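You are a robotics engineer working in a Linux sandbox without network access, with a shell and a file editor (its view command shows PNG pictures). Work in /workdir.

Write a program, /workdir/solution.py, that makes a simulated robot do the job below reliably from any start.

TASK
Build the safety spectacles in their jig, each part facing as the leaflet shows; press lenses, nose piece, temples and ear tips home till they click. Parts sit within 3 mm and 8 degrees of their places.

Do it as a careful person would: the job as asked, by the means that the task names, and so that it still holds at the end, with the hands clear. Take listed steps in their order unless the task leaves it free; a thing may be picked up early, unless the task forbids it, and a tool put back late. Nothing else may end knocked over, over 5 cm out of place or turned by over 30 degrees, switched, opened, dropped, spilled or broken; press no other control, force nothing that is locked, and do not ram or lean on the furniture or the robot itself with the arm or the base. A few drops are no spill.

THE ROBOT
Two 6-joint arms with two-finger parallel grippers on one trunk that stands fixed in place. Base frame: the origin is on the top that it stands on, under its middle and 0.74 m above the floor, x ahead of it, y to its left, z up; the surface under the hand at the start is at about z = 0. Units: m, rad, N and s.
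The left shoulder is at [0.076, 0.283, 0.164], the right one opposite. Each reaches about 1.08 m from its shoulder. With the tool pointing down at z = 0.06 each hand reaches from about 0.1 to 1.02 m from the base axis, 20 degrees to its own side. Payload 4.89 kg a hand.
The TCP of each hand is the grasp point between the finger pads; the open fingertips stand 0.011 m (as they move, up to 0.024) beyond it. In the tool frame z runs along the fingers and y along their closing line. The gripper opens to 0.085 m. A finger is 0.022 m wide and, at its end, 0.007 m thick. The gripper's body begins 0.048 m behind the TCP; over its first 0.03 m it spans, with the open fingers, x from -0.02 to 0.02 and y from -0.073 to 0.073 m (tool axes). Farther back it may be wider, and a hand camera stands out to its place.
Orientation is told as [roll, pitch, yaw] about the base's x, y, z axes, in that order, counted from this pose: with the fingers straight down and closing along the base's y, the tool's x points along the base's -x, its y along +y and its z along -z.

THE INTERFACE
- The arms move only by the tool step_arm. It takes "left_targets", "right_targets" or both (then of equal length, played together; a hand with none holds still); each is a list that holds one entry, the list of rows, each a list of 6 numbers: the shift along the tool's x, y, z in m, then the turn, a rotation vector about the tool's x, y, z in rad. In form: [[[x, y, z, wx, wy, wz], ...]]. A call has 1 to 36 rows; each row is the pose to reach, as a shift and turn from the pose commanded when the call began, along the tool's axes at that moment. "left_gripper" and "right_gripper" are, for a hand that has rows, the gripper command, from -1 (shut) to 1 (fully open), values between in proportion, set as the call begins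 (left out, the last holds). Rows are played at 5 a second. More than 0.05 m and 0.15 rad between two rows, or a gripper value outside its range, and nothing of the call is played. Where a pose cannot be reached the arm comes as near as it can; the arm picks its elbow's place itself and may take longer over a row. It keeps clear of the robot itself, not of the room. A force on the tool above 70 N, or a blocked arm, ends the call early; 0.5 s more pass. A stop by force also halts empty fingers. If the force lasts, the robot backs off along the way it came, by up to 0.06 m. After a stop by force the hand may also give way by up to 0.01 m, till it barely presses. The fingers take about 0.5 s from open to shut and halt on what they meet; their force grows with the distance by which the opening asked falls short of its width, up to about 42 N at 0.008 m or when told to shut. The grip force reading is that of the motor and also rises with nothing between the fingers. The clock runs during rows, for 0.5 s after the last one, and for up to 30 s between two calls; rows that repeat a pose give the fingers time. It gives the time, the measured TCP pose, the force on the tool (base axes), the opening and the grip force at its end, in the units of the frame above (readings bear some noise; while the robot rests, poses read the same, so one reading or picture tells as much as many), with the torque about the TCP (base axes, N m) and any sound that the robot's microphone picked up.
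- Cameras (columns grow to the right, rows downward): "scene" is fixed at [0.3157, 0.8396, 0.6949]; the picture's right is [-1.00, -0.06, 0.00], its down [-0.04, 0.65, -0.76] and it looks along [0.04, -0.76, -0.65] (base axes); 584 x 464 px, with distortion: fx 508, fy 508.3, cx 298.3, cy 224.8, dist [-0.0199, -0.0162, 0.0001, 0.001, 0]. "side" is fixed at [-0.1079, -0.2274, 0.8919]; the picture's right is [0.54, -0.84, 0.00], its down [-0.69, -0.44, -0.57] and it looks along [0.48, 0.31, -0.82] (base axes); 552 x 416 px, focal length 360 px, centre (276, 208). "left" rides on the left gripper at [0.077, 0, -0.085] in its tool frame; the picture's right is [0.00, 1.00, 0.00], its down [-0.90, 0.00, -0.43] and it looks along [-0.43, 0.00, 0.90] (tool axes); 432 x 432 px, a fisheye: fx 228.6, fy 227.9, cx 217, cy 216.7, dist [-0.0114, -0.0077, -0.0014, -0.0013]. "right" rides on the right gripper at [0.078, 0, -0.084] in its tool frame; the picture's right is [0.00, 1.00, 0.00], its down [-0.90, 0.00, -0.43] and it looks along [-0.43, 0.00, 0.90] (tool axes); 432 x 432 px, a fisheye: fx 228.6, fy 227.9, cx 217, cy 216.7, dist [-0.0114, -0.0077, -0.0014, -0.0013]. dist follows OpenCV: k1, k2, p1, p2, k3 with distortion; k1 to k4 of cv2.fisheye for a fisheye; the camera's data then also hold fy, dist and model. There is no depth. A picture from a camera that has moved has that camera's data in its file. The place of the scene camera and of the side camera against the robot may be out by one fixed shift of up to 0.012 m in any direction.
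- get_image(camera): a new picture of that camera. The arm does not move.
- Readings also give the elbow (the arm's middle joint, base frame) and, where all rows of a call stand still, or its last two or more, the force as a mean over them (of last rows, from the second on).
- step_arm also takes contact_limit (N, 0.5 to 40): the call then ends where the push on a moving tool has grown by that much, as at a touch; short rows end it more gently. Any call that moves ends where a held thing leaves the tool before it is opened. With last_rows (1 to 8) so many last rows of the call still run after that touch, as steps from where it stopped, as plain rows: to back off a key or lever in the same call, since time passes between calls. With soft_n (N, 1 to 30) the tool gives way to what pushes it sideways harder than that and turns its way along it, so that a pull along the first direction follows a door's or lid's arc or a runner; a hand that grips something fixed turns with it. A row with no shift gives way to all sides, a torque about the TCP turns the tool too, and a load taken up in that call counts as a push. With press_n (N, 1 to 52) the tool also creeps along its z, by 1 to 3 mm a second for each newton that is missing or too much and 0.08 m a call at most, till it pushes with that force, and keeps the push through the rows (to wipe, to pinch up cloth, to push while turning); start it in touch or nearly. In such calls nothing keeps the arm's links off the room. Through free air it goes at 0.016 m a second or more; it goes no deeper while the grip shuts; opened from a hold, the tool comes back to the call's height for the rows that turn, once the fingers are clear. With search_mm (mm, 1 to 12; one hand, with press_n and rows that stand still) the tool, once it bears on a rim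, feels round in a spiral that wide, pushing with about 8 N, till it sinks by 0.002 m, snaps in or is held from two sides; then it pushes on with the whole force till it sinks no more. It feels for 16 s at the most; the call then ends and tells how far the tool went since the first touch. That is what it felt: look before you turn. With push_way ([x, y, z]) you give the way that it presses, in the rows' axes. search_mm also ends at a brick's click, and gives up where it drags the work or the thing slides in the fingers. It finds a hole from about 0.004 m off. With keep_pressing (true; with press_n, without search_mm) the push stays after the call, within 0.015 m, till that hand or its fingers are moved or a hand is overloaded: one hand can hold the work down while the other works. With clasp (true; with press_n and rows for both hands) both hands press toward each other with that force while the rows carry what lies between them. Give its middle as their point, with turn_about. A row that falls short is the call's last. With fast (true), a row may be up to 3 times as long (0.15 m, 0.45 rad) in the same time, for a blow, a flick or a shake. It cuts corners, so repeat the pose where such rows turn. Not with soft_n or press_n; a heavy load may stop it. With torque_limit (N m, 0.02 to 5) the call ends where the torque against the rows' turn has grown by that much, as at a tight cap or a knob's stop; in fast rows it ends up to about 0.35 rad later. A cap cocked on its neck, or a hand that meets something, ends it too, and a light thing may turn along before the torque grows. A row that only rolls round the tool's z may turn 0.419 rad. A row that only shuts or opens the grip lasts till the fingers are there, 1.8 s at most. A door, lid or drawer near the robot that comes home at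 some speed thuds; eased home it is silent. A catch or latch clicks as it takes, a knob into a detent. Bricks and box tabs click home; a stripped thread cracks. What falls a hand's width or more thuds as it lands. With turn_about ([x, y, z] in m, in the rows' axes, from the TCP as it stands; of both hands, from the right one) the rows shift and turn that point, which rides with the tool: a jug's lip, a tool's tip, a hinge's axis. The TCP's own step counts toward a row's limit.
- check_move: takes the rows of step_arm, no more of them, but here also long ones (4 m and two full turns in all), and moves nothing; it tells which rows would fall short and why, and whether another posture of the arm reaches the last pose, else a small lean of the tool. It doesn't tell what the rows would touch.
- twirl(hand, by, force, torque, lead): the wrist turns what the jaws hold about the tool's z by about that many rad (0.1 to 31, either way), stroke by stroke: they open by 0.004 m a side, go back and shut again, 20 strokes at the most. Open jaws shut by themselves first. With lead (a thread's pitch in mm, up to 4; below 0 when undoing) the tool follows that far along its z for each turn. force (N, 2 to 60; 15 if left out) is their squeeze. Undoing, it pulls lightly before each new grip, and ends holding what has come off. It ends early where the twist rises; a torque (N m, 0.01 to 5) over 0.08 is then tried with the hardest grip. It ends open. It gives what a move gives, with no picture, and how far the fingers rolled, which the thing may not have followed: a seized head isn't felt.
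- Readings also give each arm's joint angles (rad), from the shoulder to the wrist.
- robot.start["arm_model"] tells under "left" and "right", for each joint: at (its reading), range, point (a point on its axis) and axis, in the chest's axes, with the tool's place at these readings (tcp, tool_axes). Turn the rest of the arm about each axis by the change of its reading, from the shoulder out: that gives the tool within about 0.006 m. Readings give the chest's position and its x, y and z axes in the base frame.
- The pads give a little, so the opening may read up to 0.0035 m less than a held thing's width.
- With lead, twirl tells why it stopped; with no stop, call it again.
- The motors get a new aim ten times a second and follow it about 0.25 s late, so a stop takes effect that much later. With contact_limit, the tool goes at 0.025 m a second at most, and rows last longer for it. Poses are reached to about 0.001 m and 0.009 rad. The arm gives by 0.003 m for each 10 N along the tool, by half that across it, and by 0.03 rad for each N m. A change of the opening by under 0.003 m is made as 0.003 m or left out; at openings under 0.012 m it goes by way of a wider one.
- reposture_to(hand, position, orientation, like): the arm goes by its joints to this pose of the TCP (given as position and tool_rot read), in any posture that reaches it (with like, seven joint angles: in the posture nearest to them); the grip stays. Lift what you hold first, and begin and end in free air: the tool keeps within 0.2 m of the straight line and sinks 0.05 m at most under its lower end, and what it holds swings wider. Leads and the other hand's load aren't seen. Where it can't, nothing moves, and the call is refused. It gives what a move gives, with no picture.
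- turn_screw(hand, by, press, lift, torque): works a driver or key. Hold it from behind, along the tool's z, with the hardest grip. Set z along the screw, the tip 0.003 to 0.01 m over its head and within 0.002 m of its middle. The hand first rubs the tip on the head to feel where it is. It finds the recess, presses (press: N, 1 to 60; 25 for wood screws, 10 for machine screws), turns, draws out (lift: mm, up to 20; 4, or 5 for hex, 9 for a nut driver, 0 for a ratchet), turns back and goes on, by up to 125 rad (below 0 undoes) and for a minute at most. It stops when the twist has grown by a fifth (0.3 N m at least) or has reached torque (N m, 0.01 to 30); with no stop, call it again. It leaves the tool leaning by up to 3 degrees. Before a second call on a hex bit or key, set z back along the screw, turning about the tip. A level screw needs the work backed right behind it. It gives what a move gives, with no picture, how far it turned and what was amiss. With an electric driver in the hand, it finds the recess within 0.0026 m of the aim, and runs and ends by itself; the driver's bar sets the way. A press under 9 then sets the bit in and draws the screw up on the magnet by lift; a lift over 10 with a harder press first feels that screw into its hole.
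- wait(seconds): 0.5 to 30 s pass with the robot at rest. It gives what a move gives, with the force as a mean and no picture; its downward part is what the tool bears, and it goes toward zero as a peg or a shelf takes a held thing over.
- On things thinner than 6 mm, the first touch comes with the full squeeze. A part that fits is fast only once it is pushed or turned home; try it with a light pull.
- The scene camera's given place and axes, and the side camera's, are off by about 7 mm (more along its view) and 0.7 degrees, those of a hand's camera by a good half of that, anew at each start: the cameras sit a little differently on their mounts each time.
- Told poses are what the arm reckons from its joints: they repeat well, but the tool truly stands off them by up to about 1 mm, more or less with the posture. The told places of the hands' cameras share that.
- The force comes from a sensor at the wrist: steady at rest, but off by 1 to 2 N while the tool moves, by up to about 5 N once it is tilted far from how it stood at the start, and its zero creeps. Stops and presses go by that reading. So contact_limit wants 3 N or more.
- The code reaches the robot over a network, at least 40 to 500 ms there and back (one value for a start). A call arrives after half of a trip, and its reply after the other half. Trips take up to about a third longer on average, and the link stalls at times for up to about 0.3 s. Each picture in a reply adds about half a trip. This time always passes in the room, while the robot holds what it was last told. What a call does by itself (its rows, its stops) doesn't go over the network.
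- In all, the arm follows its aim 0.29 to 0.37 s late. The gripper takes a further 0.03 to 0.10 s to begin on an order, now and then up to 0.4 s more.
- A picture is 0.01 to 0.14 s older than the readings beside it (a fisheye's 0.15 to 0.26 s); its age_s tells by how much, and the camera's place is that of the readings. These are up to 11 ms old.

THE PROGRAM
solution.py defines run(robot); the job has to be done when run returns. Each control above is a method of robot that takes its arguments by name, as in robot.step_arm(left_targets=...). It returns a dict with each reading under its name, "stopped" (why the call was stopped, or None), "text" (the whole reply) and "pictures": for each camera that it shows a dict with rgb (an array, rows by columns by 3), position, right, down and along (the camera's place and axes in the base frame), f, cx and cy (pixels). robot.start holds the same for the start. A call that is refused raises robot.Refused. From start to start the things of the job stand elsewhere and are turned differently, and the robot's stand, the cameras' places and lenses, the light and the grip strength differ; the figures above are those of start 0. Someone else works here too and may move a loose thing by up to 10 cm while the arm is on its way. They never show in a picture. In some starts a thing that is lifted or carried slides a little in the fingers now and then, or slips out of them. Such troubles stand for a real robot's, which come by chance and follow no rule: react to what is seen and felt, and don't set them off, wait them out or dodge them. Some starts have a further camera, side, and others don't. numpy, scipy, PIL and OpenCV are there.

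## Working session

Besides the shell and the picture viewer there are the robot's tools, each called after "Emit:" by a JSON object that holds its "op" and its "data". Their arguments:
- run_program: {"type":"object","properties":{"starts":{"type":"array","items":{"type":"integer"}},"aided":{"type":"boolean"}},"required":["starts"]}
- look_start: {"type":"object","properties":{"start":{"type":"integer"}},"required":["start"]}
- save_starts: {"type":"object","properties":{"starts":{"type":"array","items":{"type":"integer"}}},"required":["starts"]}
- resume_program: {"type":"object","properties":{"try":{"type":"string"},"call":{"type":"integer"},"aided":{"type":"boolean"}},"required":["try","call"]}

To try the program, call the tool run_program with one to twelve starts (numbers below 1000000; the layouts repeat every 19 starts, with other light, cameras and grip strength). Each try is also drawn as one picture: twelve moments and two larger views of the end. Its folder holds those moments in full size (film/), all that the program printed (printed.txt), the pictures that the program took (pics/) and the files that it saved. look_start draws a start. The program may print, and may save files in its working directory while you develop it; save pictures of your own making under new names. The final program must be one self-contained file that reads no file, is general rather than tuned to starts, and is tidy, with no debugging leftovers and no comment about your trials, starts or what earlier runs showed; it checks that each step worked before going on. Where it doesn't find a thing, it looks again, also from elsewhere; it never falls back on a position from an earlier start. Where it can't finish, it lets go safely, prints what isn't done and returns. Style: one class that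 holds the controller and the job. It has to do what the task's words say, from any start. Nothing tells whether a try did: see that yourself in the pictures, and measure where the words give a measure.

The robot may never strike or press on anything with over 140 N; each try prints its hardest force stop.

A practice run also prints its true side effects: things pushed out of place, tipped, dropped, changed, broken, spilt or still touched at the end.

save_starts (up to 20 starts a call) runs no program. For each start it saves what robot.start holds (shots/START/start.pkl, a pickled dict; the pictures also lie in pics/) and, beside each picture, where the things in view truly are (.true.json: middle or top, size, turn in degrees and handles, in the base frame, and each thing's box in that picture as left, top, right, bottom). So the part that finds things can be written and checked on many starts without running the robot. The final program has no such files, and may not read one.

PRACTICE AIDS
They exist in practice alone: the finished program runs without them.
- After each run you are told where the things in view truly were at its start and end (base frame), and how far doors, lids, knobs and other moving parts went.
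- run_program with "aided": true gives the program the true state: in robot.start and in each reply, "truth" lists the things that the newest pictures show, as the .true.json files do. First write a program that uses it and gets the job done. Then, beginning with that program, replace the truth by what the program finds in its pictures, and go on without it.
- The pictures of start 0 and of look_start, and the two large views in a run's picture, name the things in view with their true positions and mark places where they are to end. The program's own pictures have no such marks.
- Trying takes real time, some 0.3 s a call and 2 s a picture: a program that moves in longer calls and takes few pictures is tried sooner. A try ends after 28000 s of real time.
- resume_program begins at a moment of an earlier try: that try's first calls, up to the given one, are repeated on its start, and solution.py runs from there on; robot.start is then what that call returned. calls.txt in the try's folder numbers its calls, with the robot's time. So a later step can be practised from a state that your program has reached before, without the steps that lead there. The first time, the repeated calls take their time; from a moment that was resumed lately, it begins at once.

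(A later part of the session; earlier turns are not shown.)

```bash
            found = [(score - 4 * norm(centre(part.kind, T) - middle), score, T) for score, T in found if score > 0.55]
            if found:
                _, part.score, part.pose = max(found, key=lambda one: one[0])
                self.refine(part, views)
                return views
        self.things = [thing for thing in self.things if thing is not part]
        raise RuntimeError(f"the {part.kind} is not where it was seen")

    def refine(self, part, views):
        """Fits a loose part to views, upright in its resting pose if it nearly is, and gives the support."""
        T, spread = part.pose, (2, 2, 2, 4, 4, 4)
        about = pose(centre(part.kind, T))
        found = fit(SHAPES[part.kind], COLOURS[part.kind], T, views, freedom(T, spread, about), self.boxes(part), (4, 3, 2, 2))
        part.pose = found.pose
        return found.support

    # ------------------------------------------------------------ choosing a grip

    def passable(self, space, T, balls, height):
        """Whether a hand can come straight down to T from a height."""
        return all(self.room(space, shift(z=z) @ T, balls) > 0.0004
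                   for z in np.linspace(0, height, int(height / 0.015) + 2))

    def choose_grip(self, part, start, end, height, hands, building):
        """The best hand and grip to take a part from start and to lower it from a height to end."""
        spaces = {hand: self.space(hand, part, other_at=PARKED[OTHER[hand]]) for hand in hands}
        pack, options, refused = spaces[hands[0]].pack, [], {}
        for grip in self.grips[part.kind]:
            leans = [180 - tilt(T @ grip.tool) for T in (start, end)]
            if max(leans) < (65 if part.kind in STANDING else 95) and (grip.builds or not building):
                options.append((grip.cost + sum((lean / 40) ** 2 for lean in leans), grip))
        for gap_each_side, (cost, grip) in sorted(itertools.product((0.007, 0.0035), options),
                                                  key=lambda option: option[1][0] - 200 * option[0]):
            wide, loose = grip.width + 2 * gap_each_side, grip.width + 0.007
            taking, leaving = start @ grip.tool, end @ grip.tool
            if all(refused.get((hand, grip.group), 0) > 2 for hand in hands) or any(
                    clearance(carry(T, finger_balls(opening)), pack) < 0.0006 for T, opening in (
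                        (taking, grip.width), (leaving, grip.width), (taking, wide), (leaving, loose))):
                continue
            for hand in hands:
                if refused.get((hand, grip.group), 0) <= 2:
                    if (self.passable(spaces[hand], taking, hand_balls(wide), APPROACH[part.kind])
                            and self.passable(spaces[hand], leaving, hand_balls(loose), height)):
                        return SimpleNamespace(hand=hand, tool=grip.tool, width=grip.width, opening=wide,
                                               cost=cost, part=part, end=end, building=building)
                    refused[hand, grip.group] = refused.get((hand, grip.group), 0) + 1
        return None

    def plan(self, part, goal, hands):
        """A grip that takes a part to its goal or, failing that, to a better place to take it from."""
        height = RIM[part.kind] + 0.03
        direct = self.choose_grip(part, part.pose, goal, height, hands, True)
        if direct or part.kind not in STANDING:
            return direct
        pack = self.space("left", part).pack
        spots = [spot for spot in lattice((0.18, -0.3, 0.045), (0.46, 0.3, 0.045), 0.04).reshape(-1, 3)
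                 if clearance(np.array([[*spot, 0.035]]), packed(TRUNK + self.clutter + self.boxes(part))) > 0.025]
        spots.sort(key=lambda spot: norm(2 * spot - goal[:3, 3] - part.pose[:3, 3]))
        for index, rest in enumerate(RESTS[part.kind]):
            if index and (rest[2, :3] @ part.pose[2, :3] > 0.5 or rest[2, 2] < -0.5):
                continue
            for spot, yaw in itertools.product(spots[:12:3], (0, 45, -45, 90, -90, 135, -135, 180)):
                T = turn("z", heading(goal) + yaw) @ rest
                T[:3, 3] = (spot - centre(part.kind, T)) * [1, 1, 0]
                T[2, 3] = -apply(T, np.concatenate(SHAPES[part.kind]))[:, 2].min()
                first = self.choose_grip(part, part.pose, T, 0.03, hands, False)
                if first and (index or self.choose_grip(part, T, goal, height, HANDS, True)):
                    return first
        return None

    # ------------------------------------------------------------ handling

    def pick(self, plan, views):
        """Takes a part, after a last look from just above it."""
        hand, part = plan.hand, plan.part
        height = APPROACH[part.kind]
        self.set_fingers(hand, plan.opening)
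        self.travel(hand, shift(z=height) @ part.pose @ plan.tool)
        view, before = self.look(hand), part.pose
        there = fit(SHAPES[part.kind], COLOURS[part.kind], before, [view], freedom(before, (1.5, 1.5, 0.5, 1, 1, 2)),
                    self.boxes(part), (4, 2))
        if there.count > 20 and there.support < (0.15 if part.kind == "side shield" else 0.35):
            raise RuntimeError(f"the {part.kind} has moved")
        self.refine(part, views + [view])
        target = part.pose @ plan.tool
        self.aims[hand] = self.tool(hand)
        self.play(hand, straight(self.aims[hand], shift(z=height - 0.005) @ target, 0.005))
        if self.feel(hand, shift(z=0.002) @ target, 0.004) or self.feel(hand, target, 0.001):
            if self.tool(hand)[2, 3] > target[2, 3] + 0.002:
                self.rise(hand, height)
                raise RuntimeError(f"the fingers met something by the {part.kind}")
        self.set_fingers(hand, 0.0)
        plan.tool = inverse(part.pose) @ self.tool(hand)
        plan.tool = self.centred(plan)
        if abs(self.reading[hand + "_width"] - plan.width) > 0.003:
            self.set_fingers(hand, plan.opening)
            self.rise(hand, height)
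            raise RuntimeError(f"the grip on the {part.kind} missed")
        self.held = plan
        self.rise(hand, 0.035, 0.006)
        self.check_hold()

    def centred(self, plan):
        """A grip's tool pose once the closing pads have squared the part up between them."""
        T = inverse(plan.tool)
        axis = T[:3, np.abs(T[1, :3]).argmax()]
        square = twist(np.concatenate([np.zeros(3), np.cross(axis * np.sign(axis[1]), (0, 1, 0))]))
        pad = shift(z=finger_reach(plan.width) - 0.004)
        T = pad @ square @ inverse(pad) @ T
        x, y, z = apply(T, skin(plan.part.kind)).T
        held = y[(np.abs(x) < 0.011) & (z < finger_reach(plan.width))]
        return inverse(shift(y=-(held.min() + held.max()) / 2 if len(held) else 0.0) @ T)

    def check_hold(self):
        plan = self.held
        if self.reading[plan.hand + "_width"] < 0.5 * plan.width:
            self.things = [thing for thing in self.things if thing is not plan.part]
            self.held = None
            raise RuntimeError(f"the {plan.part.kind} slipped out of the fingers")

    def let_go(self, height):
        """Opens the fingers a little and leaves straight up."""
        plan, self.held = self.held, None
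        plan.part.pose = self.tool(plan.hand) @ inverse(plan.tool)
        self.set_fingers(plan.hand, plan.width + 0.008)
        self.rise(plan.hand, height)

    def set_down(self, plan):
        target = plan.end @ plan.tool
        self.travel(plan.hand, shift(z=0.03) @ target)
        self.check_hold()
        self.feel(plan.hand, shift(z=0.005) @ target, 0.005) or self.feel(plan.hand, shift(z=-0.004) @ target, 0.001)
        self.let_go(0.04)

    def seat_pose(self, kind, seat):
        """Where a part belongs: shields and tips follow the temple that they go on."""
        if kind in ("side shield", "ear tip"):
            temple = min(self.all_of("temple", built=True), key=lambda one: norm((one.seat - seat)[:2, 3]))
            return temple.pose @ shift(-temple.nominal[0, 3], -temple.nominal[1, 3], -temple.nominal[2, 3]) @ seat
        return self.frame.pose @ seat

    def track_frame(self, views):
        """Follows the frame, which has a little play in its jig."""
        T = self.frame.pose
        boxes = self.boxes(self.frame, *self.all_of("jig"))
        found = fit(SHAPES["frame"], "blue", T, views, freedom(T, (1.5, 1.5, 0.5, 0.1, 0.1, 0.7)), boxes, (5, 3, 2))
        if found.count > 60 and found.support < 0.35:
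            raise RuntimeError("the frame is not where it was")
        self.place_frame(found.pose)

    def line_up(self, plan, seat):
        """Brings the held part over its seat, measuring both in one picture; gives the tool's goal."""
        hand, part = plan.hand, plan.part
        self.travel(hand, shift(z=RIM[part.kind] + 0.028) @ self.seat_pose(part.kind, seat) @ plan.tool)
        self.check_hold()
        tool = self.tool(hand)
        part.pose = tool @ inverse(plan.tool)
        view = self.look(hand)
        self.track_frame([view])
        found = fit(SHAPES[part.kind], COLOURS[part.kind], part.pose, [view],
                    freedom(part.pose, (0.5, 0.5, 0.3, 0.2, 0.3, 0.3), tool @ shift(z=0.015)), (), (4, 3, 2))
        self.note("held", found, part)
        if found.support > 0.4:
            plan.tool = inverse(found.pose) @ tool
        return self.seat_pose(part.kind, seat) @ plan.tool

    def height_over(self, hand, goal):
        return self.tool(hand)[2, 3] - goal[2, 3]

    def press(self, hand, travel):
        """Pushes down harder and harder till a click is heard, then takes the push off again."""
        start, touch, idle = self.aims[hand], self.tool(hand), self.reading[hand + "_contact_force"][2]
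        depth = travel + 0.005
        while not self.snapped and depth < travel + 0.03:
            if not self.play(hand, straight(self.aims[hand], shift(z=-depth) @ start, 0.002) + [shift(z=-depth) @ start]):
                break
            push = self.reading[hand + "_contact_force"][2] - idle
            if push > 48:
                break
            depth += min(0.003, (53 - push) * 0.0003)
        self.note("press", push=self.reading[hand + "_contact_force"][2] - idle, sunk=self.height_over(hand, touch))
        self.play(hand, straight(self.aims[hand], shift(z=self.height_over(hand, touch)) @ start, 0.004))

    def press_on_top(self, hand, part):
        """Presses a part that lies in its seat with the shut fingers."""
        top = np.concatenate(SHAPES[part.kind])[:, 2].max()
        self.set_fingers(hand, 0.0)
        tool = self.aims[hand]
        target = pose(apply(part.pose, (0, 0, top + finger_reach(0.0))), tool[:3, :3])
        self.line(hand, shift(z=0.008) @ target, 0.008)
        self.feel(hand, shift(z=-0.004) @ target, 0.001)
        self.press(hand, CATCH[part.kind])
        self.rise(hand, 0.04)

    def enter(self, plan, seat):
        """Lowers the held part into the mouth of its seat and gives the tool's goal."""
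        hand, kind = plan.hand, plan.part.kind
        inside = RIM[kind] - 0.01 if kind == "side shield" else (RIM[kind] + CATCH[kind]) / 2 + 0.0005
        for dx, dy in ((0, 0), (0, 1.5), (0, -1.5), (1.5, 0), (-1.5, 0)):
            goal = self.line_up(plan, seat)
            mouth = nudge(goal, [*self.frame.pose[:3, :3] @ (dx, dy + 2.6 * (kind == "side shield"), 0) * MM, 0, 0, 0])
            self.aims[hand] = self.tool(hand)
            self.play(hand, straight(self.aims[hand], shift(z=RIM[kind] + 0.015) @ mouth, 0.005))
            if not self.feel(hand, shift(z=RIM[kind] + 0.004) @ mouth, 0.004):
                self.feel(hand, shift(z=RIM[kind] - 0.012) @ mouth, 0.001)
            self.note("touch", height=self.height_over(hand, goal))
            self.check_hold()
            if inside < self.height_over(hand, goal) < RIM[kind] + 0.003 and kind in ("nose piece", "temple"):
                self.play(hand, [self.aims[hand]] * 3, press_n=12, search_mm=4,
                          push_way=(-self.aims[hand][2, :3]).tolist())
                self.aims[hand] = self.tool(hand)
                self.note("search", height=self.height_over(hand, goal))
            if self.height_over(hand, goal) < inside:
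                return goal
            self.rise(hand, 0.015, 0.003)
        raise RuntimeError(f"the {kind} does not go in")

    def slide_on(self, plan, goal):
        """Guides a threaded shield down its tapering temple."""
        if not any(self.feel(plan.hand, shift(z=height) @ goal, stride)
                   for height, stride in ((0.075, 0.004), (0.006, 0.005))):
            self.feel(plan.hand, shift(z=-0.002) @ goal, 0.001)
        self.note("slid", height=self.height_over(plan.hand, goal))

    def build_in(self, plan, seat):
        """Puts the held part into its seat, presses it home and checks that it sits there."""
        hand, part = plan.hand, plan.part
        self.snapped = False
        goal = self.enter(plan, seat)
        if part.kind == "side shield":
            self.slide_on(plan, goal)
        elif part.kind != "lens":
            self.press(hand, CATCH[part.kind])
        self.let_go({"lens": 0.015, "temple": 0.065, "side shield": 0.12}.get(part.kind, 0.045))
        part.pose = self.seat_pose(part.kind, seat)
        if part.kind in ("lens", "nose piece") and not self.snapped:
            self.press_on_top(hand, part)
        if part.kind != "side shield" and not self.snapped:
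            raise RuntimeError(f"the {part.kind} did not click")
        part.nominal, part.seat = seat, inverse(self.frame.pose) @ part.pose
        if part.kind == "temple":
            self.set_fingers(hand, WIDEST)
            views = self.look_round(hand, apply(part.pose, (0, 0, 0.07)), 2, (), part.pose[:3, 0], part, 0.17)
            self.track_frame(views)
            found = fit(SHAPES["temple"], "striped", part.pose, views,
                        freedom(part.pose, (0.3, 0.3, 0.5, 1, 1, 1)), self.boxes(part), (5, 3, 2))
            self.note("temple", found, part)
            part.pose, part.seat = found.pose, inverse(self.frame.pose) @ found.pose

    def note(self, *what, **more):
        pass

    # ------------------------------------------------------------ the job

    def do_step(self, kind, seat):
        """Builds one part in, by way of other places on the table if it lies awkwardly."""
        if not self.all_of(kind, built=False):
            self.take_stock(self.overview())
        if not self.all_of(kind, built=False):
            raise RuntimeError(f"no {kind} is to be seen")
        goal = self.seat_pose(kind, seat)
        later = [self.frame.pose @ other for step, other in STEPS[sum(t.seat is not None for t in self.things) + 1:]
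                 if step == kind]
        part = min(self.all_of(kind, built=False), key=lambda part: norm((part.pose - goal)[:3, 3]) - (
            norm((part.pose - later[0])[:3, 3]) if later else 0))
        for _ in range(5):
            hands = sorted(HANDS, key=lambda hand: norm(self.arms[hand].base - (part.pose + goal)[:3, 3] / 2))
            plan = self.plan(part, goal, hands)
            hand = plan.hand if plan else min(HANDS, key=lambda hand: norm(self.arms[hand].base - part.pose[:3, 3]))
            self.park(OTHER[hand])
            self.set_fingers(hand, WIDEST)
            views = self.examine(hand, part)
            plan = self.plan(part, goal, [hand])
            if plan is None:
                continue
            self.note("plan", plan, part)
            self.pick(plan, views)
            if plan.building:
                return self.build_in(plan, seat)
            self.set_down(plan)
        raise RuntimeError(f"no grip takes the {kind} to its seat")

    def build(self):
        self.get_bearings()
        for number, (kind, seat) in enumerate(STEPS):
            for attempt in range(3):
                try:
                    self.do_step(kind, seat)
                    break
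                except RuntimeError as trouble:
                    print(f"{kind}: {trouble}")
                    if self.held:
                        return
            else:
                print("not done:", ", ".join(kind for kind, _ in STEPS[number:]))
                break
        for hand in HANDS:
            self.park(hand)


def run(robot):
    SpectacleBuilder(robot).build()
E
cat >> src/15_shapes.py <<'E'
APPROACH = {"lens": 0.03, "nose piece": 0.035, "temple": 0.06, "side shield": 0.045, "ear tip": 0.05}
STANDING = ("lens", "nose piece", "side shield")
AKIN = {"amber": ("amber",), "orange": ("orange", "striped"), "striped": ("striped", "blue", "orange"),
        "smoke": ("smoke",)}
E
cat >> src/30_vision.py <<'E'


def warmth(views, T):
    """How much redder than blue the top of a plate at T is."""
    points = apply(T, lattice((-0.07, -0.06, 0.012), (0.07, 0.06, 0.012), 0.01).reshape(-1, 3))
    colours = np.concatenate([sample(view.rgb, project(view, points))[sample(view.open, project(view, points)) > 0.9]
                              for view in views])
    return np.median(np.log((colours[:, 0] + 4) / (colours[:, 2] + 4)))


def find_clutter(views):
    """Boxes round whatever is left standing on the mat in the views."""
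    grid = lattice((*TABLE[0], 0.008), (*TABLE[1], 0.2), 0.012)
    share, count = votes(views, "solid", grid)
    filled = np.cumprod((share > 0.8) & (count > 1.5), axis=2).sum(2)
    boxes = []
    for i, j in itertools.product(range(0, filled.shape[0], 3), range(0, filled.shape[1], 3)):
        tile = filled[i:i + 3, j:j + 3]
        if (tile > 0).sum() > 1:
            cells = grid[i:i + 3, j:j + 3, 0][tile > 0]
            low, high = cells.min(0) - 0.008, cells.max(0) + (0.008, 0.008, 0.012 * tile.max())
            boxes.append((pose((low + high) / 2), (high - low) / 2))
    return boxes
E
cat > dev/wrap.py <<'E'


# ======== development wrapper: logging only
import pickle, time, traceback
_NM={'safety lens':'lens','safety frame temple':'temple','safety frame front':'frame','temple holder':'holder'}
class _Spy:
    def __init__(s,robot): s.r=robot; s.start=robot.start; s.log=[]; s.truth=[]; s.n=0; s.b=None; s.Refused=robot.Refused; s.t=0
    def __getattr__(s,name):
        def call(**kw):
            r=getattr(s.r,name)(**kw); s.n+=1; s.t=r.get('time',s.t)
            e=dict(n=s.n,call=name,kw=kw,read={k:v for k,v in r.items() if k not in('pictures','arm_model')})
            if name=='get_image':
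                p=dict(r['pictures'][kw['camera']]); p['rgb']=cv2.imencode('.png',p['rgb'])[1]; e['pic']=p; s.truth=r.get('truth') or []
                b=s.b; e['things']=[dict(vars(t)) for t in b.things]; e['mounts']=dict(b.mounts); e['clutter']=b.clutter; e['where']=[f.name for f in traceback.extract_stack()][-6:-1]
                e['held']=b.held and dict(kind=b.held.part.kind,tool=b.held.tool,hand=b.held.hand,width=b.held.width)
            else:
                ex=[l[:110] for l in r['text'].split('\n') if not l.startswith(('left_','right_','chest','time','left joints','right joints')) and 'changed by as much' not in l and l!='heard: snap']
                if ex: print('   !',s.n,ex)
            s.log.append(e); return r
        return call
def _err(spy,t):
    c=[x for x in spy.truth if _NM.get(x['name'],x['name'])==t.kind]
    if not c or t.kind not in HOLDS: return ''
    m=centre(t.kind,t.pose); x=min(c,key=lambda x:norm(x['centre']-m))
    return 'err %s y%d t%d'%(np.round((m-x['centre'])*1000,1).tolist(),round((heading(t.pose)-x['yaw']+180)%360-180),round(tilt(t.pose)-x['tilt']))
def _note(self,tag,a=None,part=None,**more):
    spy=self.robot; o=' '.join('%s %.1f'%(k,v if k=='push' else v*1000) for k,v in more.items())
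    if tag=='plan': o='%s %s lean %d/%d w %.1f open %.0f cost %.1f score %.2f %s %s'%(part.kind,a.hand,180-tilt(part.pose@a.tool),180-tilt(a.end@a.tool),a.width*1000,a.opening*1000,a.cost,part.score,'' if a.building else 'VIA TABLE',_err(spy,part))
    elif a is not None: o='sup %.2f n %d moved %s %s'%(a.support,a.count,np.round(between(part.pose,a.pose)*1000,1).tolist(),_err(spy,SimpleNamespace(kind=part.kind,pose=a.pose)))
    print(' ' if tag!='plan' else '',spy.n,tag,o,'snap' if tag=='press' and self.snapped else '')
SpectacleBuilder.note=_note
_stock=SpectacleBuilder.take_stock
def _take(self,views):
    _stock(self,views); spy=self.robot; keep=spy.truth; spy.truth=[x for e in spy.log if 'pic' in e for x in e['read'].get('truth') or []][::-1]
    print(spy.n,'stock',' | '.join('%s %.2f %s'%(t.kind[:4],t.score,_err(spy,t)[4:] or np.round(t.pose[:2,3]*1000).tolist()) for t in self.things if t.seat is None and t.kind in HOLDS),'clutter',len(self.clutter)); spy.truth=keep
SpectacleBuilder.take_stock=_take
def run(robot):
    spy=_Spy(robot); t0=time.time(); c0=time.process_time()
    try:
        spy.b=SpectacleBuilder(spy); spy.b.build()
    except Exception: print(traceback.format_exc()[-900:])
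    pickle.dump(spy.log,open('log.pkl','wb'))
    print('END built %d calls %d sim %d real %d cpu %d'%(sum(t.seat is not None for t in spy.b.things),spy.n,spy.t,time.time()-t0,time.process_time()-c0))
E
cat > dev/build.sh <<'E'
#!/bin/bash
cd /workdir; cat src/*.py > solution.py; [ "$1" = final ] || cat dev/wrap.py >> solution.py; python -c "import ast;ast.parse(open('solution.py').read())"; wc -l solution.py
E
chmod +x dev/build.sh; dev/build.sh
cd dev; python - <<'E'
from lib import *
for k in HOLDS:
    t=time.time(); g=grips(k); print(k,len(skin(k)),len(g),round(time.time()-t,2))
print(len(hand_balls(.05)))
E
```

```text
1469 solution.py
lens 2672 2016 0.23
nose piece 443 1716 0.16
temple 618 2214 0.17
side shield 700 2952 0.26
ear tip 1011 2018 0.19
678
```

```bash
cd /workdir && ls && wc -l src/*.py dev/wrap.py && cat dev/build.sh
```

```text
dev
pics
runs
shots
solution.py
src
start0
v
   13 src/00_head.py
   61 src/10_geometry.py
   96 src/15_shapes.py
  198 src/20_arm.py
  455 src/30_vision.py
  603 src/40_robot.py
   43 dev/wrap.py
 1469 total
#!/bin/bash
cd /workdir; cat src/*.py > solution.py; [ "$1" = final ] || cat dev/wrap.py >> solution.py; python -c "import ast;ast.parse(open('solution.py').read())"; wc -l solution.py
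```

```bash
cd /workdir && cat src/00_head.py src/10_geometry.py src/15_shapes.py src/20_arm.py
```

```text
"""Builds the safety spectacles in their jig."""
import itertools
from types import SimpleNamespace

import cv2
import numpy as np
from numpy.linalg import norm
from scipy import ndimage
from scipy.spatial import ConvexHull
from scipy.spatial.distance import cdist
from scipy.spatial.transform import Rotation

MM = 0.001


# ---------------------------------------------------------------- poses

def pose(place=(0.0, 0.0, 0.0), axes=None):
    """A 4 x 4 pose from a place and a rotation matrix."""
    T = np.eye(4)
    T[:3, 3] = place
    if axes is not None:
        T[:3, :3] = axes
    return T


def shift(x=0.0, y=0.0, z=0.0):
    return pose((x, y, z))


def turn(axis, degrees):
    return pose(axes=Rotation.from_euler(axis, degrees, degrees=True).as_matrix())


def twist(step):
    """The pose of a shift and a rotation vector, given as six numbers."""
    return pose(step[:3], cv2.Rodrigues(np.array(step[3:], float))[0])


def untwist(T):
    return np.concatenate([T[:3, 3], Rotation.from_matrix(T[:3, :3]).as_rotvec()])


def nudge(T, step):
    """T shifted, and turned about its own origin, along the outer axes."""
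    return pose(T[:3, 3] + step[:3], twist(step)[:3, :3] @ T[:3, :3])


def between(A, B):
    """The six numbers that nudge A onto B."""
    return untwist(pose(B[:3, 3] - A[:3, 3], B[:3, :3] @ A[:3, :3].T))


def inverse(T):
    return pose(-T[:3, :3].T @ T[:3, 3], T[:3, :3].T)


def apply(T, points):
    return np.asarray(points) @ T[:3, :3].T + T[:3, 3]


def gap(A, B):
    """Distance in m and angle in degrees between two poses."""
    step = between(A, B)
    return norm(step[:3]), np.degrees(norm(step[3:]))


def tilt(T):
    """Degrees between a pose's z axis and the vertical."""
    return np.degrees(np.arccos(np.clip(T[2, 2], -1, 1)))


def heading(T):
    return np.degrees(np.arctan2(T[1, 0], T[0, 0]))


# ---------------------------------------------------------------- the things, as convex pieces
# All share the frame's axes: x along the frame, y toward its brow, z up. Sizes are given in mm.

def block(x0, x1, y0, y1, z0, z1):
    return np.array(list(itertools.product((x0, x1), (y0, y1), (z0, z1)))) * MM


def oval(half_x, half_y, z, fullness):
    angle = (np.arange(32) + 0.5) * np.pi / 16
    x, y = (np.sign(v) * np.abs(v) ** 0.8 for v in (np.cos(angle), np.sin(angle)))
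    radius = (np.abs(x) ** fullness + np.abs(y) ** fullness) ** (-1 / fullness)
    return np.column_stack([half_x * radius * x, half_y * radius * y, np.full(32, z)]) * MM


def section(half_x, y0, y1, z0, z1, bevel=0.0):
    """A cut through a rod, from its edge at (y0, z0) to that at (y1, z1)."""
    corners = ((bevel, 0), (0, 0.15), (0, 0.85), (bevel, 1)) if bevel else ((0, 0), (0, 1))
    return MM * np.array([(side * (half_x - cut), y0 + (y1 - y0) * at, z0 + (z1 - z0) * at)
                          for side in (-1, 1) for cut, at in corners])


def rod(*sections):
    return [np.concatenate(pair) for pair in zip(sections, sections[1:])]


def frame_shape():
    pieces = [block(-8.5, 8.5, 2.8, 15.2, 0, 5.6)]
    rim = np.stack([oval(27.8, 20.55, 0, 3.47), oval(27.8, 20.55, 5.0, 3.47),
                    oval(23.0, 15.55, 1.5, 3.65), oval(23.0, 15.55, 0, 3.65)], axis=1)
    for side in (-1, 1):
        pieces += [np.concatenate([rim[k], rim[k - 1]]) + [side * 0.033, 0, 0] for k in range(32)]
        pieces += [block(side * 61.5, side * 71.5, 1, 17, 0, 7.5), block(side * 58, side * 63, 1, 14.2, 0, 5)]
    return pieces


def nose_wing(side):
    return np.concatenate([block(side * 2.4, side * 6.2, -5, -5, 0.2, 9.6),
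                           block(side * 6.3, side * 9.5, -21.7, -21.7, 0.3, 10.0)])


SHIELD_WING = ((-7.6, 0), (-30.7, 0), (-28.7, 15.7), (-19.5, 30.3), (-10.1, 34.7), (-7.6, 34.0))
SHAPES = {
    "frame": frame_shape(),
    "lens": [np.concatenate([oval(24.1, 16.7, 0, 3.7), oval(24.35, 16.9, 7.4, 3.7)])],
    "nose piece": [block(-5.9, 5.9, -5, 5, 0, 9.6), block(-1.9, 1.9, -2.9, 2.9, -4.9, 0),
                   nose_wing(-1), nose_wing(1)],
    "temple": rod(section(2.3, -5.5, 5.5, 0, 0), section(2.2, -5.4, 5.5, 30, 30),
                  section(1.85, -0.5, 5.5, 88, 88), section(1.85, -0.4, 5.5, 115, 115)),
    "side shield": [block(-4.55, 4.55, -7.7, 7.7, 0, 24),
                    MM * np.array([(x, y, z) for x in (-1.15, 1.15) for y, z in SHIELD_WING])],
    "ear tip": rod(section(4.5, -6, 6, 0, 0, 1.5), section(4.5, -6, 6, 15, 15, 1.5),
                   section(4.1, -7.2, 2.6, 22.9, 25.9, 1.5), section(4.1, -13.9, -6.5, 33.7, 38.7, 1.5),
                   section(3.3, -18.7, -12.8, 42, 43, 1.5)),
    "holder": [block(-85, 85, -70, 70, 0, 12)] + [
        piece for y in (-34, 38) for piece in (block(-66, -54, y - 9, y + 9, 12, 27),
                                               block(-2, 2, y - 5, y + 5, 12, 30))],
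    "lens rest": [block(-85, 85, -70, 70, 0, 12), block(-61, -29, 16, 46, 12, 21),
                  block(29, 61, 16, 46, 12, 21)],
    "jig": [block(-99, 99, -44, 44, 0, 8), block(-81, 81, -32, 32, 8, 26), block(-79, 79, -26, 26, 26, 31)],
}
SHAPES["leaflet"] = [block(-210, 210, 0, 40, 0, 298)]
TABLE = ((-0.02, -0.58), (0.66, 0.66))
COLOURS = {"frame": "blue", "lens": "amber", "nose piece": "orange", "temple": "striped",
           "side shield": "smoke", "ear tip": "orange", "holder": "solid", "lens rest": "solid"}
# How each part can rest, the way in which it is built in coming first.
ON_A_SIDE = [np.eye(4), turn("y", 90), turn("y", -90)]
RESTS = {"lens": [np.eye(4), turn("x", 180), turn("x", 90), turn("x", -90)],
         "nose piece": [turn("x", 15), turn("x", 180), turn("x", -90),
                        turn("y", 90) @ turn("z", -8), turn("y", -90) @ turn("z", 8)],
         "temple": ON_A_SIDE, "side shield": ON_A_SIDE, "ear tip": ON_A_SIDE}
# Coarser stand-ins, for keeping clear of things.
BULK = dict(SHAPES, frame=[block(-61, 61, -20.5, 20.5, 0, 5.5), block(-71.5, -61.5, 1, 17, 0, 7.5),
                           block(61.5, 71.5, 1, 17, 0, 7.5)],
            lens=[block(-24.3, 24.3, -11, 11, 0, 7.5), block(-21.5, 21.5, -15, 15, 0, 7.5),
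                  block(-16, 16, -16.9, 16.9, 0, 7.5)])
# Where the pads may grip: closing axis, spot, width, ideal depth of the spot behind the fingertips,
# and whether the part can be built in from that grip.
HOLDS = {"lens": [("y", (0, 0, 5.5), 33.8, 3, True), ("x", (0, 0, 5.5), 48.7, 3, True)],
         "nose piece": [("x", (0, 2.5, 7), 11.8, 2.5, True), ("y", (0, -8, 5), 26.7, 3, False)],
         "temple": [("x", (0, 2.5, 85), 3.8, 15, True), ("y", (0, 2.5, 100), 5.9, 3, True)],
         "side shield": [("x", (0, 0, 14), 9.1, 5, True), ("x", (0, -20, 13), 2.3, 5, True),
                         ("y", (0, -11, 11), 37.2, 3, False)],
         "ear tip": [("x", (0, 0, 12), 9, 5, True), ("y", (0, 0, 8), 12, 3, True)]}
# The leaflet's steps in their order: the part and its seat in the frame's axes.
STEPS = [(kind, shift(side * x * MM, y * MM, z * MM)) for kind, x, y, z in (
    ("lens", 33, 0, 1.5), ("nose piece", 0, 9, 5.6), ("temple", 66.5, 9, 7.5),
    ("side shield", 66.5, 9, 7.5), ("ear tip", 66.5, 11.6, 108.6)) for side in ((-1, 1) if x else (0,))]
# The height above its seat at which a part meets the rim, and that at which it waits to be pressed.
RIM = {"lens": 0.004, "nose piece": 0.005, "temple": 0.0065, "side shield": 0.115, "ear tip": 0.014}
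CATCH = {"lens": 0.001, "nose piece": 0.001, "temple": 0.0012, "side shield": 0.0, "ear tip": 0.0102}
APPROACH = {"lens": 0.03, "nose piece": 0.035, "temple": 0.06, "side shield": 0.045, "ear tip": 0.05}
STANDING = ("lens", "nose piece", "side shield")
AKIN = {"amber": ("amber",), "orange": ("orange", "striped"), "striped": ("striped", "blue", "orange"),
        "smoke": ("smoke",)}


# ---------------------------------------------------------------- arm and hand

HANDS = ("left", "right")
OTHER = {"left": "right", "right": "left"}
DOWN = pose(axes=np.diag([-1.0, 1.0, -1.0]))
WIDEST = 0.085
CAMERA = np.array([0.0775, 0.0, -0.0845])


def hand_pose(place, yaw=0.0, lean=0.0):
    """A tool pose with the fingers down; a positive lean lowers the camera's side."""
    return pose(place) @ turn("z", yaw) @ turn("y", -lean) @ DOWN


def finger_reach(opening):
    """How far the fingertips stand beyond the TCP: they swing on an arc as they shut."""
    return np.sqrt(0.05715 ** 2 - (opening / 2 - 0.0053) ** 2) - 0.0328


def arm_build(model, chest):
    """The lengths and joint ranges of an arm, from the robot's description of it."""
    point, axis = np.array(model["point"]), np.array(model["axis"])
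    side = np.sign(axis[0][2])
    across = side * axis[1]
    tool_z = np.array(model["tool_axes"])[2]
    wrist = point[6] + tool_z * ((point[5] - point[6]) @ tool_z)
    return SimpleNamespace(
        base=point[0] + chest, side=side, ranges=np.array(model["range"])[[0, 1, 3, 4, 5, 6]],
        upper=norm(np.cross(point[3] - point[1], across)), fore=norm(np.cross(point[4] - point[3], across)),
        shoulder=(point[1] - point[0]) @ across, offset=(point[5] - point[0]) @ across,
        wrist=norm(wrist - point[5]), hand=norm(model["tcp"] - wrist))


def wrist_axes(arm, place, tool_z):
    """The wrist's place, the arm's bearing, its sideways axis and the middle wrist axis."""
    wrist = place - arm.hand * tool_z
    x, y = (wrist - arm.base)[:2]
    bearing = np.arctan2(y, x) - arm.side * np.arcsin(min(1.0, arm.offset / np.hypot(x, y)))
    across = np.array([-np.sin(bearing), np.cos(bearing), 0.0])
    middle = np.cross(tool_z, across)
    return wrist, bearing, across, middle / (norm(middle) + 1e-9)


def posture(arm, T):
    """The elbow-up posture at a tool pose: joints, their room to the limits, links as capsules."""
    tool_z = T[:3, 2]
    wrist, bearing, across, middle = wrist_axes(arm, T[:3, 3], tool_z)
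    ahead, inward = np.array([across[1], -across[0], 0.0]), arm.side * across
    knuckle = wrist - arm.wrist * middle
    out, up = (knuckle - arm.base) @ ahead, (knuckle - arm.base)[2]
    bend = np.arccos(np.clip((out ** 2 + up ** 2 - arm.upper ** 2 - arm.fore ** 2)
                             / (2 * arm.upper * arm.fore), -1, 1))
    lift = np.arctan2(out, up) - np.arctan2(arm.fore * np.sin(bend), arm.upper + arm.fore * np.cos(bend))
    joints = np.array([
        arm.side * bearing, lift, bend, lift + bend + np.arctan2(middle[2], middle @ ahead),
        np.arccos(np.clip(tool_z @ inward, -1, 1)), np.arctan2(T[:3, 1] @ middle, -T[:3, 0] @ middle)])
    room = min((joints - arm.ranges[:, 0]).min(), (arm.ranges[:, 1] - joints).min(),
               bend - 0.35, np.sin(joints[4]) - 0.3, 4 * ((wrist - arm.base) @ ahead - 0.08))
    elbow = arm.base + arm.upper * (np.sin(lift) * ahead + [0.0, 0.0, np.cos(lift)])
    forearm_end = knuckle - arm.offset * inward
    links = [(arm.base * [1, 1, 0], arm.base, 0.07),
             (arm.base, arm.base + (arm.shoulder + 0.02) * inward, 0.064),
             (arm.base + arm.shoulder * inward, elbow + arm.shoulder * inward, 0.052),
             (elbow, elbow + (arm.shoulder + 0.02) * inward, 0.064),
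             (elbow, forearm_end, 0.044),
             (forearm_end - 0.025 * inward, knuckle, 0.044),
             (knuckle - 0.025 * middle, wrist, 0.044),
             (wrist - 0.025 * tool_z, T[:3, 3] - 0.105 * tool_z, 0.044)]
    return SimpleNamespace(joints=joints, room=room, links=links)


def straight(A, B, stride=0.045):
    """Poses from A to B, a row apart, the last being B."""
    step = between(A, B)
    count = max(1, int(np.ceil(max(norm(step[:3]) / stride, norm(step[3:]) / 0.14))))
    return [nudge(A, step * k / count) for k in range(1, count + 1)]


def swing(arm, A, B):
    """Like straight, but the hand turns the way round that its last joint allows."""
    rolls = [posture(arm, T).joints[5] for T in (A, B)]
    count = max(len(straight(A, B)), int(abs(rolls[1] - rolls[0]) / 0.14))
    while True:
        way = [A]
        for share in np.arange(1, count + 1) / count:
            blend = A + share * (B - A)
            tool_z = blend[:3, 2] / norm(blend[:3, 2])
            middle = wrist_axes(arm, blend[:3, 3], tool_z)[3]
            unrolled = pose(blend[:3, 3], np.array([-middle, np.cross(middle, tool_z), tool_z]).T)
            way.append(unrolled @ turn("z", np.degrees(rolls[0] + share * (rolls[1] - rolls[0]))))
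        rows = [T for before, after in zip(way, way[1:]) for T in straight(before, after)]
        if len(rows) == count or count > 60:
            return rows
        count += 1 + count // 8


def filled(x, y, z, step, radius):
    """Balls (x, y, z, radius) that fill a box given by its three ranges in mm."""
    axes = [np.linspace(low + radius, high - radius, int(np.ceil((high - low - 2 * radius) / step)) + 1)
            for low, high in (x, y, z)]
    return np.array([(*place, radius) for place in itertools.product(*axes)]) * MM


# A finger, measured from the middle of its tip's inner edge, and what stays still on the hand.
FINGER = np.concatenate([filled((-11, 11), (0, 7), (-10, 0), 3, 0.5),
                         filled((-11, 11), (0, 7), (-38, -8), 4, 3.4),
                         filled((-8, 8), (5, 13.5), (-40, -6), 4, 4),
                         filled((-14, 14), (0, 32), (-58, -39), 7, 7)])
PALM = np.concatenate([filled((-20, 20), (-44, 44), (-105, -49), 12, 12),
                       filled((-16, 16), (-70, 70), (-78, -52), 12, 12),
                       filled((67, 102), (-19, 19), (-119, -82), 9, 9),
                       filled((36, 76), (-10, 10), (-128, -102), 10, 9)])


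def finger_balls(opening):
    """Balls that fill both fingers at an opening, in the tool's axes."""
    finger = FINGER + [0, opening / 2, finger_reach(opening), 0]
    knuckle = np.linspace([0, opening / 2 + 0.022, finger_reach(opening) - 0.05, 0.017],
                          [0, 0.057, -0.066, 0.017], 5)
    half = np.concatenate([finger, knuckle])
    return np.concatenate([half, half * [1, -1, 1, 1]])


def hand_balls(opening):
    return np.concatenate([finger_balls(opening), PALM])


def link_balls(links):
    return np.concatenate([np.linspace([*a, r], [*b, r], int(norm(b - a) / 0.025) + 2) for a, b, r in links])


def carry(T, balls):
    return np.column_stack([apply(T, balls[:, :3]), balls[:, 3]])


def solids(T, shape):
    """The boxes round a shape's pieces at the pose T, each as its pose and half sizes."""
    return [(T @ pose((piece.min(0) + piece.max(0)) / 2), (piece.max(0) - piece.min(0)) / 2) for piece in shape]


def packed(boxes):
    """Boxes as arrays: poses, half sizes and half extents along the base's axes."""
    poses, half = (np.array(column) for column in zip(*boxes))
    return poses, half, (np.abs(poses[:, :3, :3]) @ half[..., None])[..., 0]


def clearance(balls, pack):
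    """The least distance between balls and packed boxes, up to 0.04; below zero where they overlap."""
    poses, half, extent = pack
    low, high = (balls[:, :3] - balls[:, 3:]).min(0) - 0.04, (balls[:, :3] + balls[:, 3:]).max(0) + 0.04
    near = ((poses[:, :3, 3] + extent > low) & (poses[:, :3, 3] - extent < high)).all(1)
    out = np.abs((balls[:, :3] - poses[near, None, :3, 3]) @ poses[near, :3, :3]) - half[near, None]
    return (norm(np.maximum(out, 0), axis=2) + np.minimum(out.max(2), 0) - balls[:, 3]).min(initial=0.04)


def apart(some, others):
    """The least distance between two sets of balls."""
    return (cdist(some[:, :3], others[:, :3]) - some[:, 3:] - others[:, 3]).min()


POLE = solids(shift(-0.005, 0, 0.1) @ turn("y", -12), [block(-18, 18, -18, 18, 0, 700)])
TRUNK = POLE + solids(np.eye(4), [block(-44, 44, -44, 44, 0, 75), block(-100, 70, -28, 28, 75, 104)])
TRUNK_BALLS = link_balls([(np.array(a), np.array(b), radius) for a, b, radius in (
    ((0, 0, 0), (0, 0, 0.04), 0.05), ((-0.07, 0, 0.085), (0.045, 0, 0.085), 0.033),
    ((0, 0, 0.1), (-0.13, 0, 0.7), 0.022))])
PARKED = {"left": hand_pose((0.5, 0.42, 0.42)), "right": hand_pose((0.5, -0.42, 0.42))}


# ---------------------------------------------------------------- grips

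def skin(kind):
    """Points spread over and through a part."""
    pieces = []
    for piece in SHAPES[kind]:
        corners = piece[::3] if len(piece) > 16 else piece
        steps = int(np.ptp(piece, axis=0).max() / 0.002) + 2
        pieces.append(np.linspace(corners[:, None], corners[None], steps).reshape(-1, 3))
    points = np.concatenate(pieces)
    return points[np.unique(np.rint(points / 0.0015), axis=0, return_index=True)[1]]


def grips(kind):
    """The ways to hold a part, each with the tool's pose in the part's axes, the width and a cost."""
    points, found = skin(kind), []
    for rank, (axis, spot, width, ideal, builds) in enumerate(HOLDS[kind]):
        for angle, side, depth in itertools.product(range(-180, 180, 15), (0, -3, 3, -5.5, 5.5, -8, 8),
                                                    {ideal, 1.5, 3, 0.5 * ideal + 3}):
            tips = hand_pose(np.array(spot) * MM, 90 * (axis == "x"), angle) @ shift(side * MM, 0, depth * MM)
            x, y, z = apply(inverse(tips), points).T
            held = y[(np.abs(x) < 0.011) & (z < 0) & (z > -0.06)]
            if len(held) and abs(np.ptp(held) - width * MM) < 0.0016:
                tool = tips @ shift(0, (held.min() + held.max()) / 2, -finger_reach(np.ptp(held)))
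                cost = 0.5 * rank + abs(depth - ideal) / ideal + (side / 8) ** 2
                found += [SimpleNamespace(tool=tool @ turn("z", roll), width=np.ptp(held), builds=builds,
                                          cost=cost + roll / 900, group=(rank, angle, roll)) for roll in (0, 180)]
    return found
```

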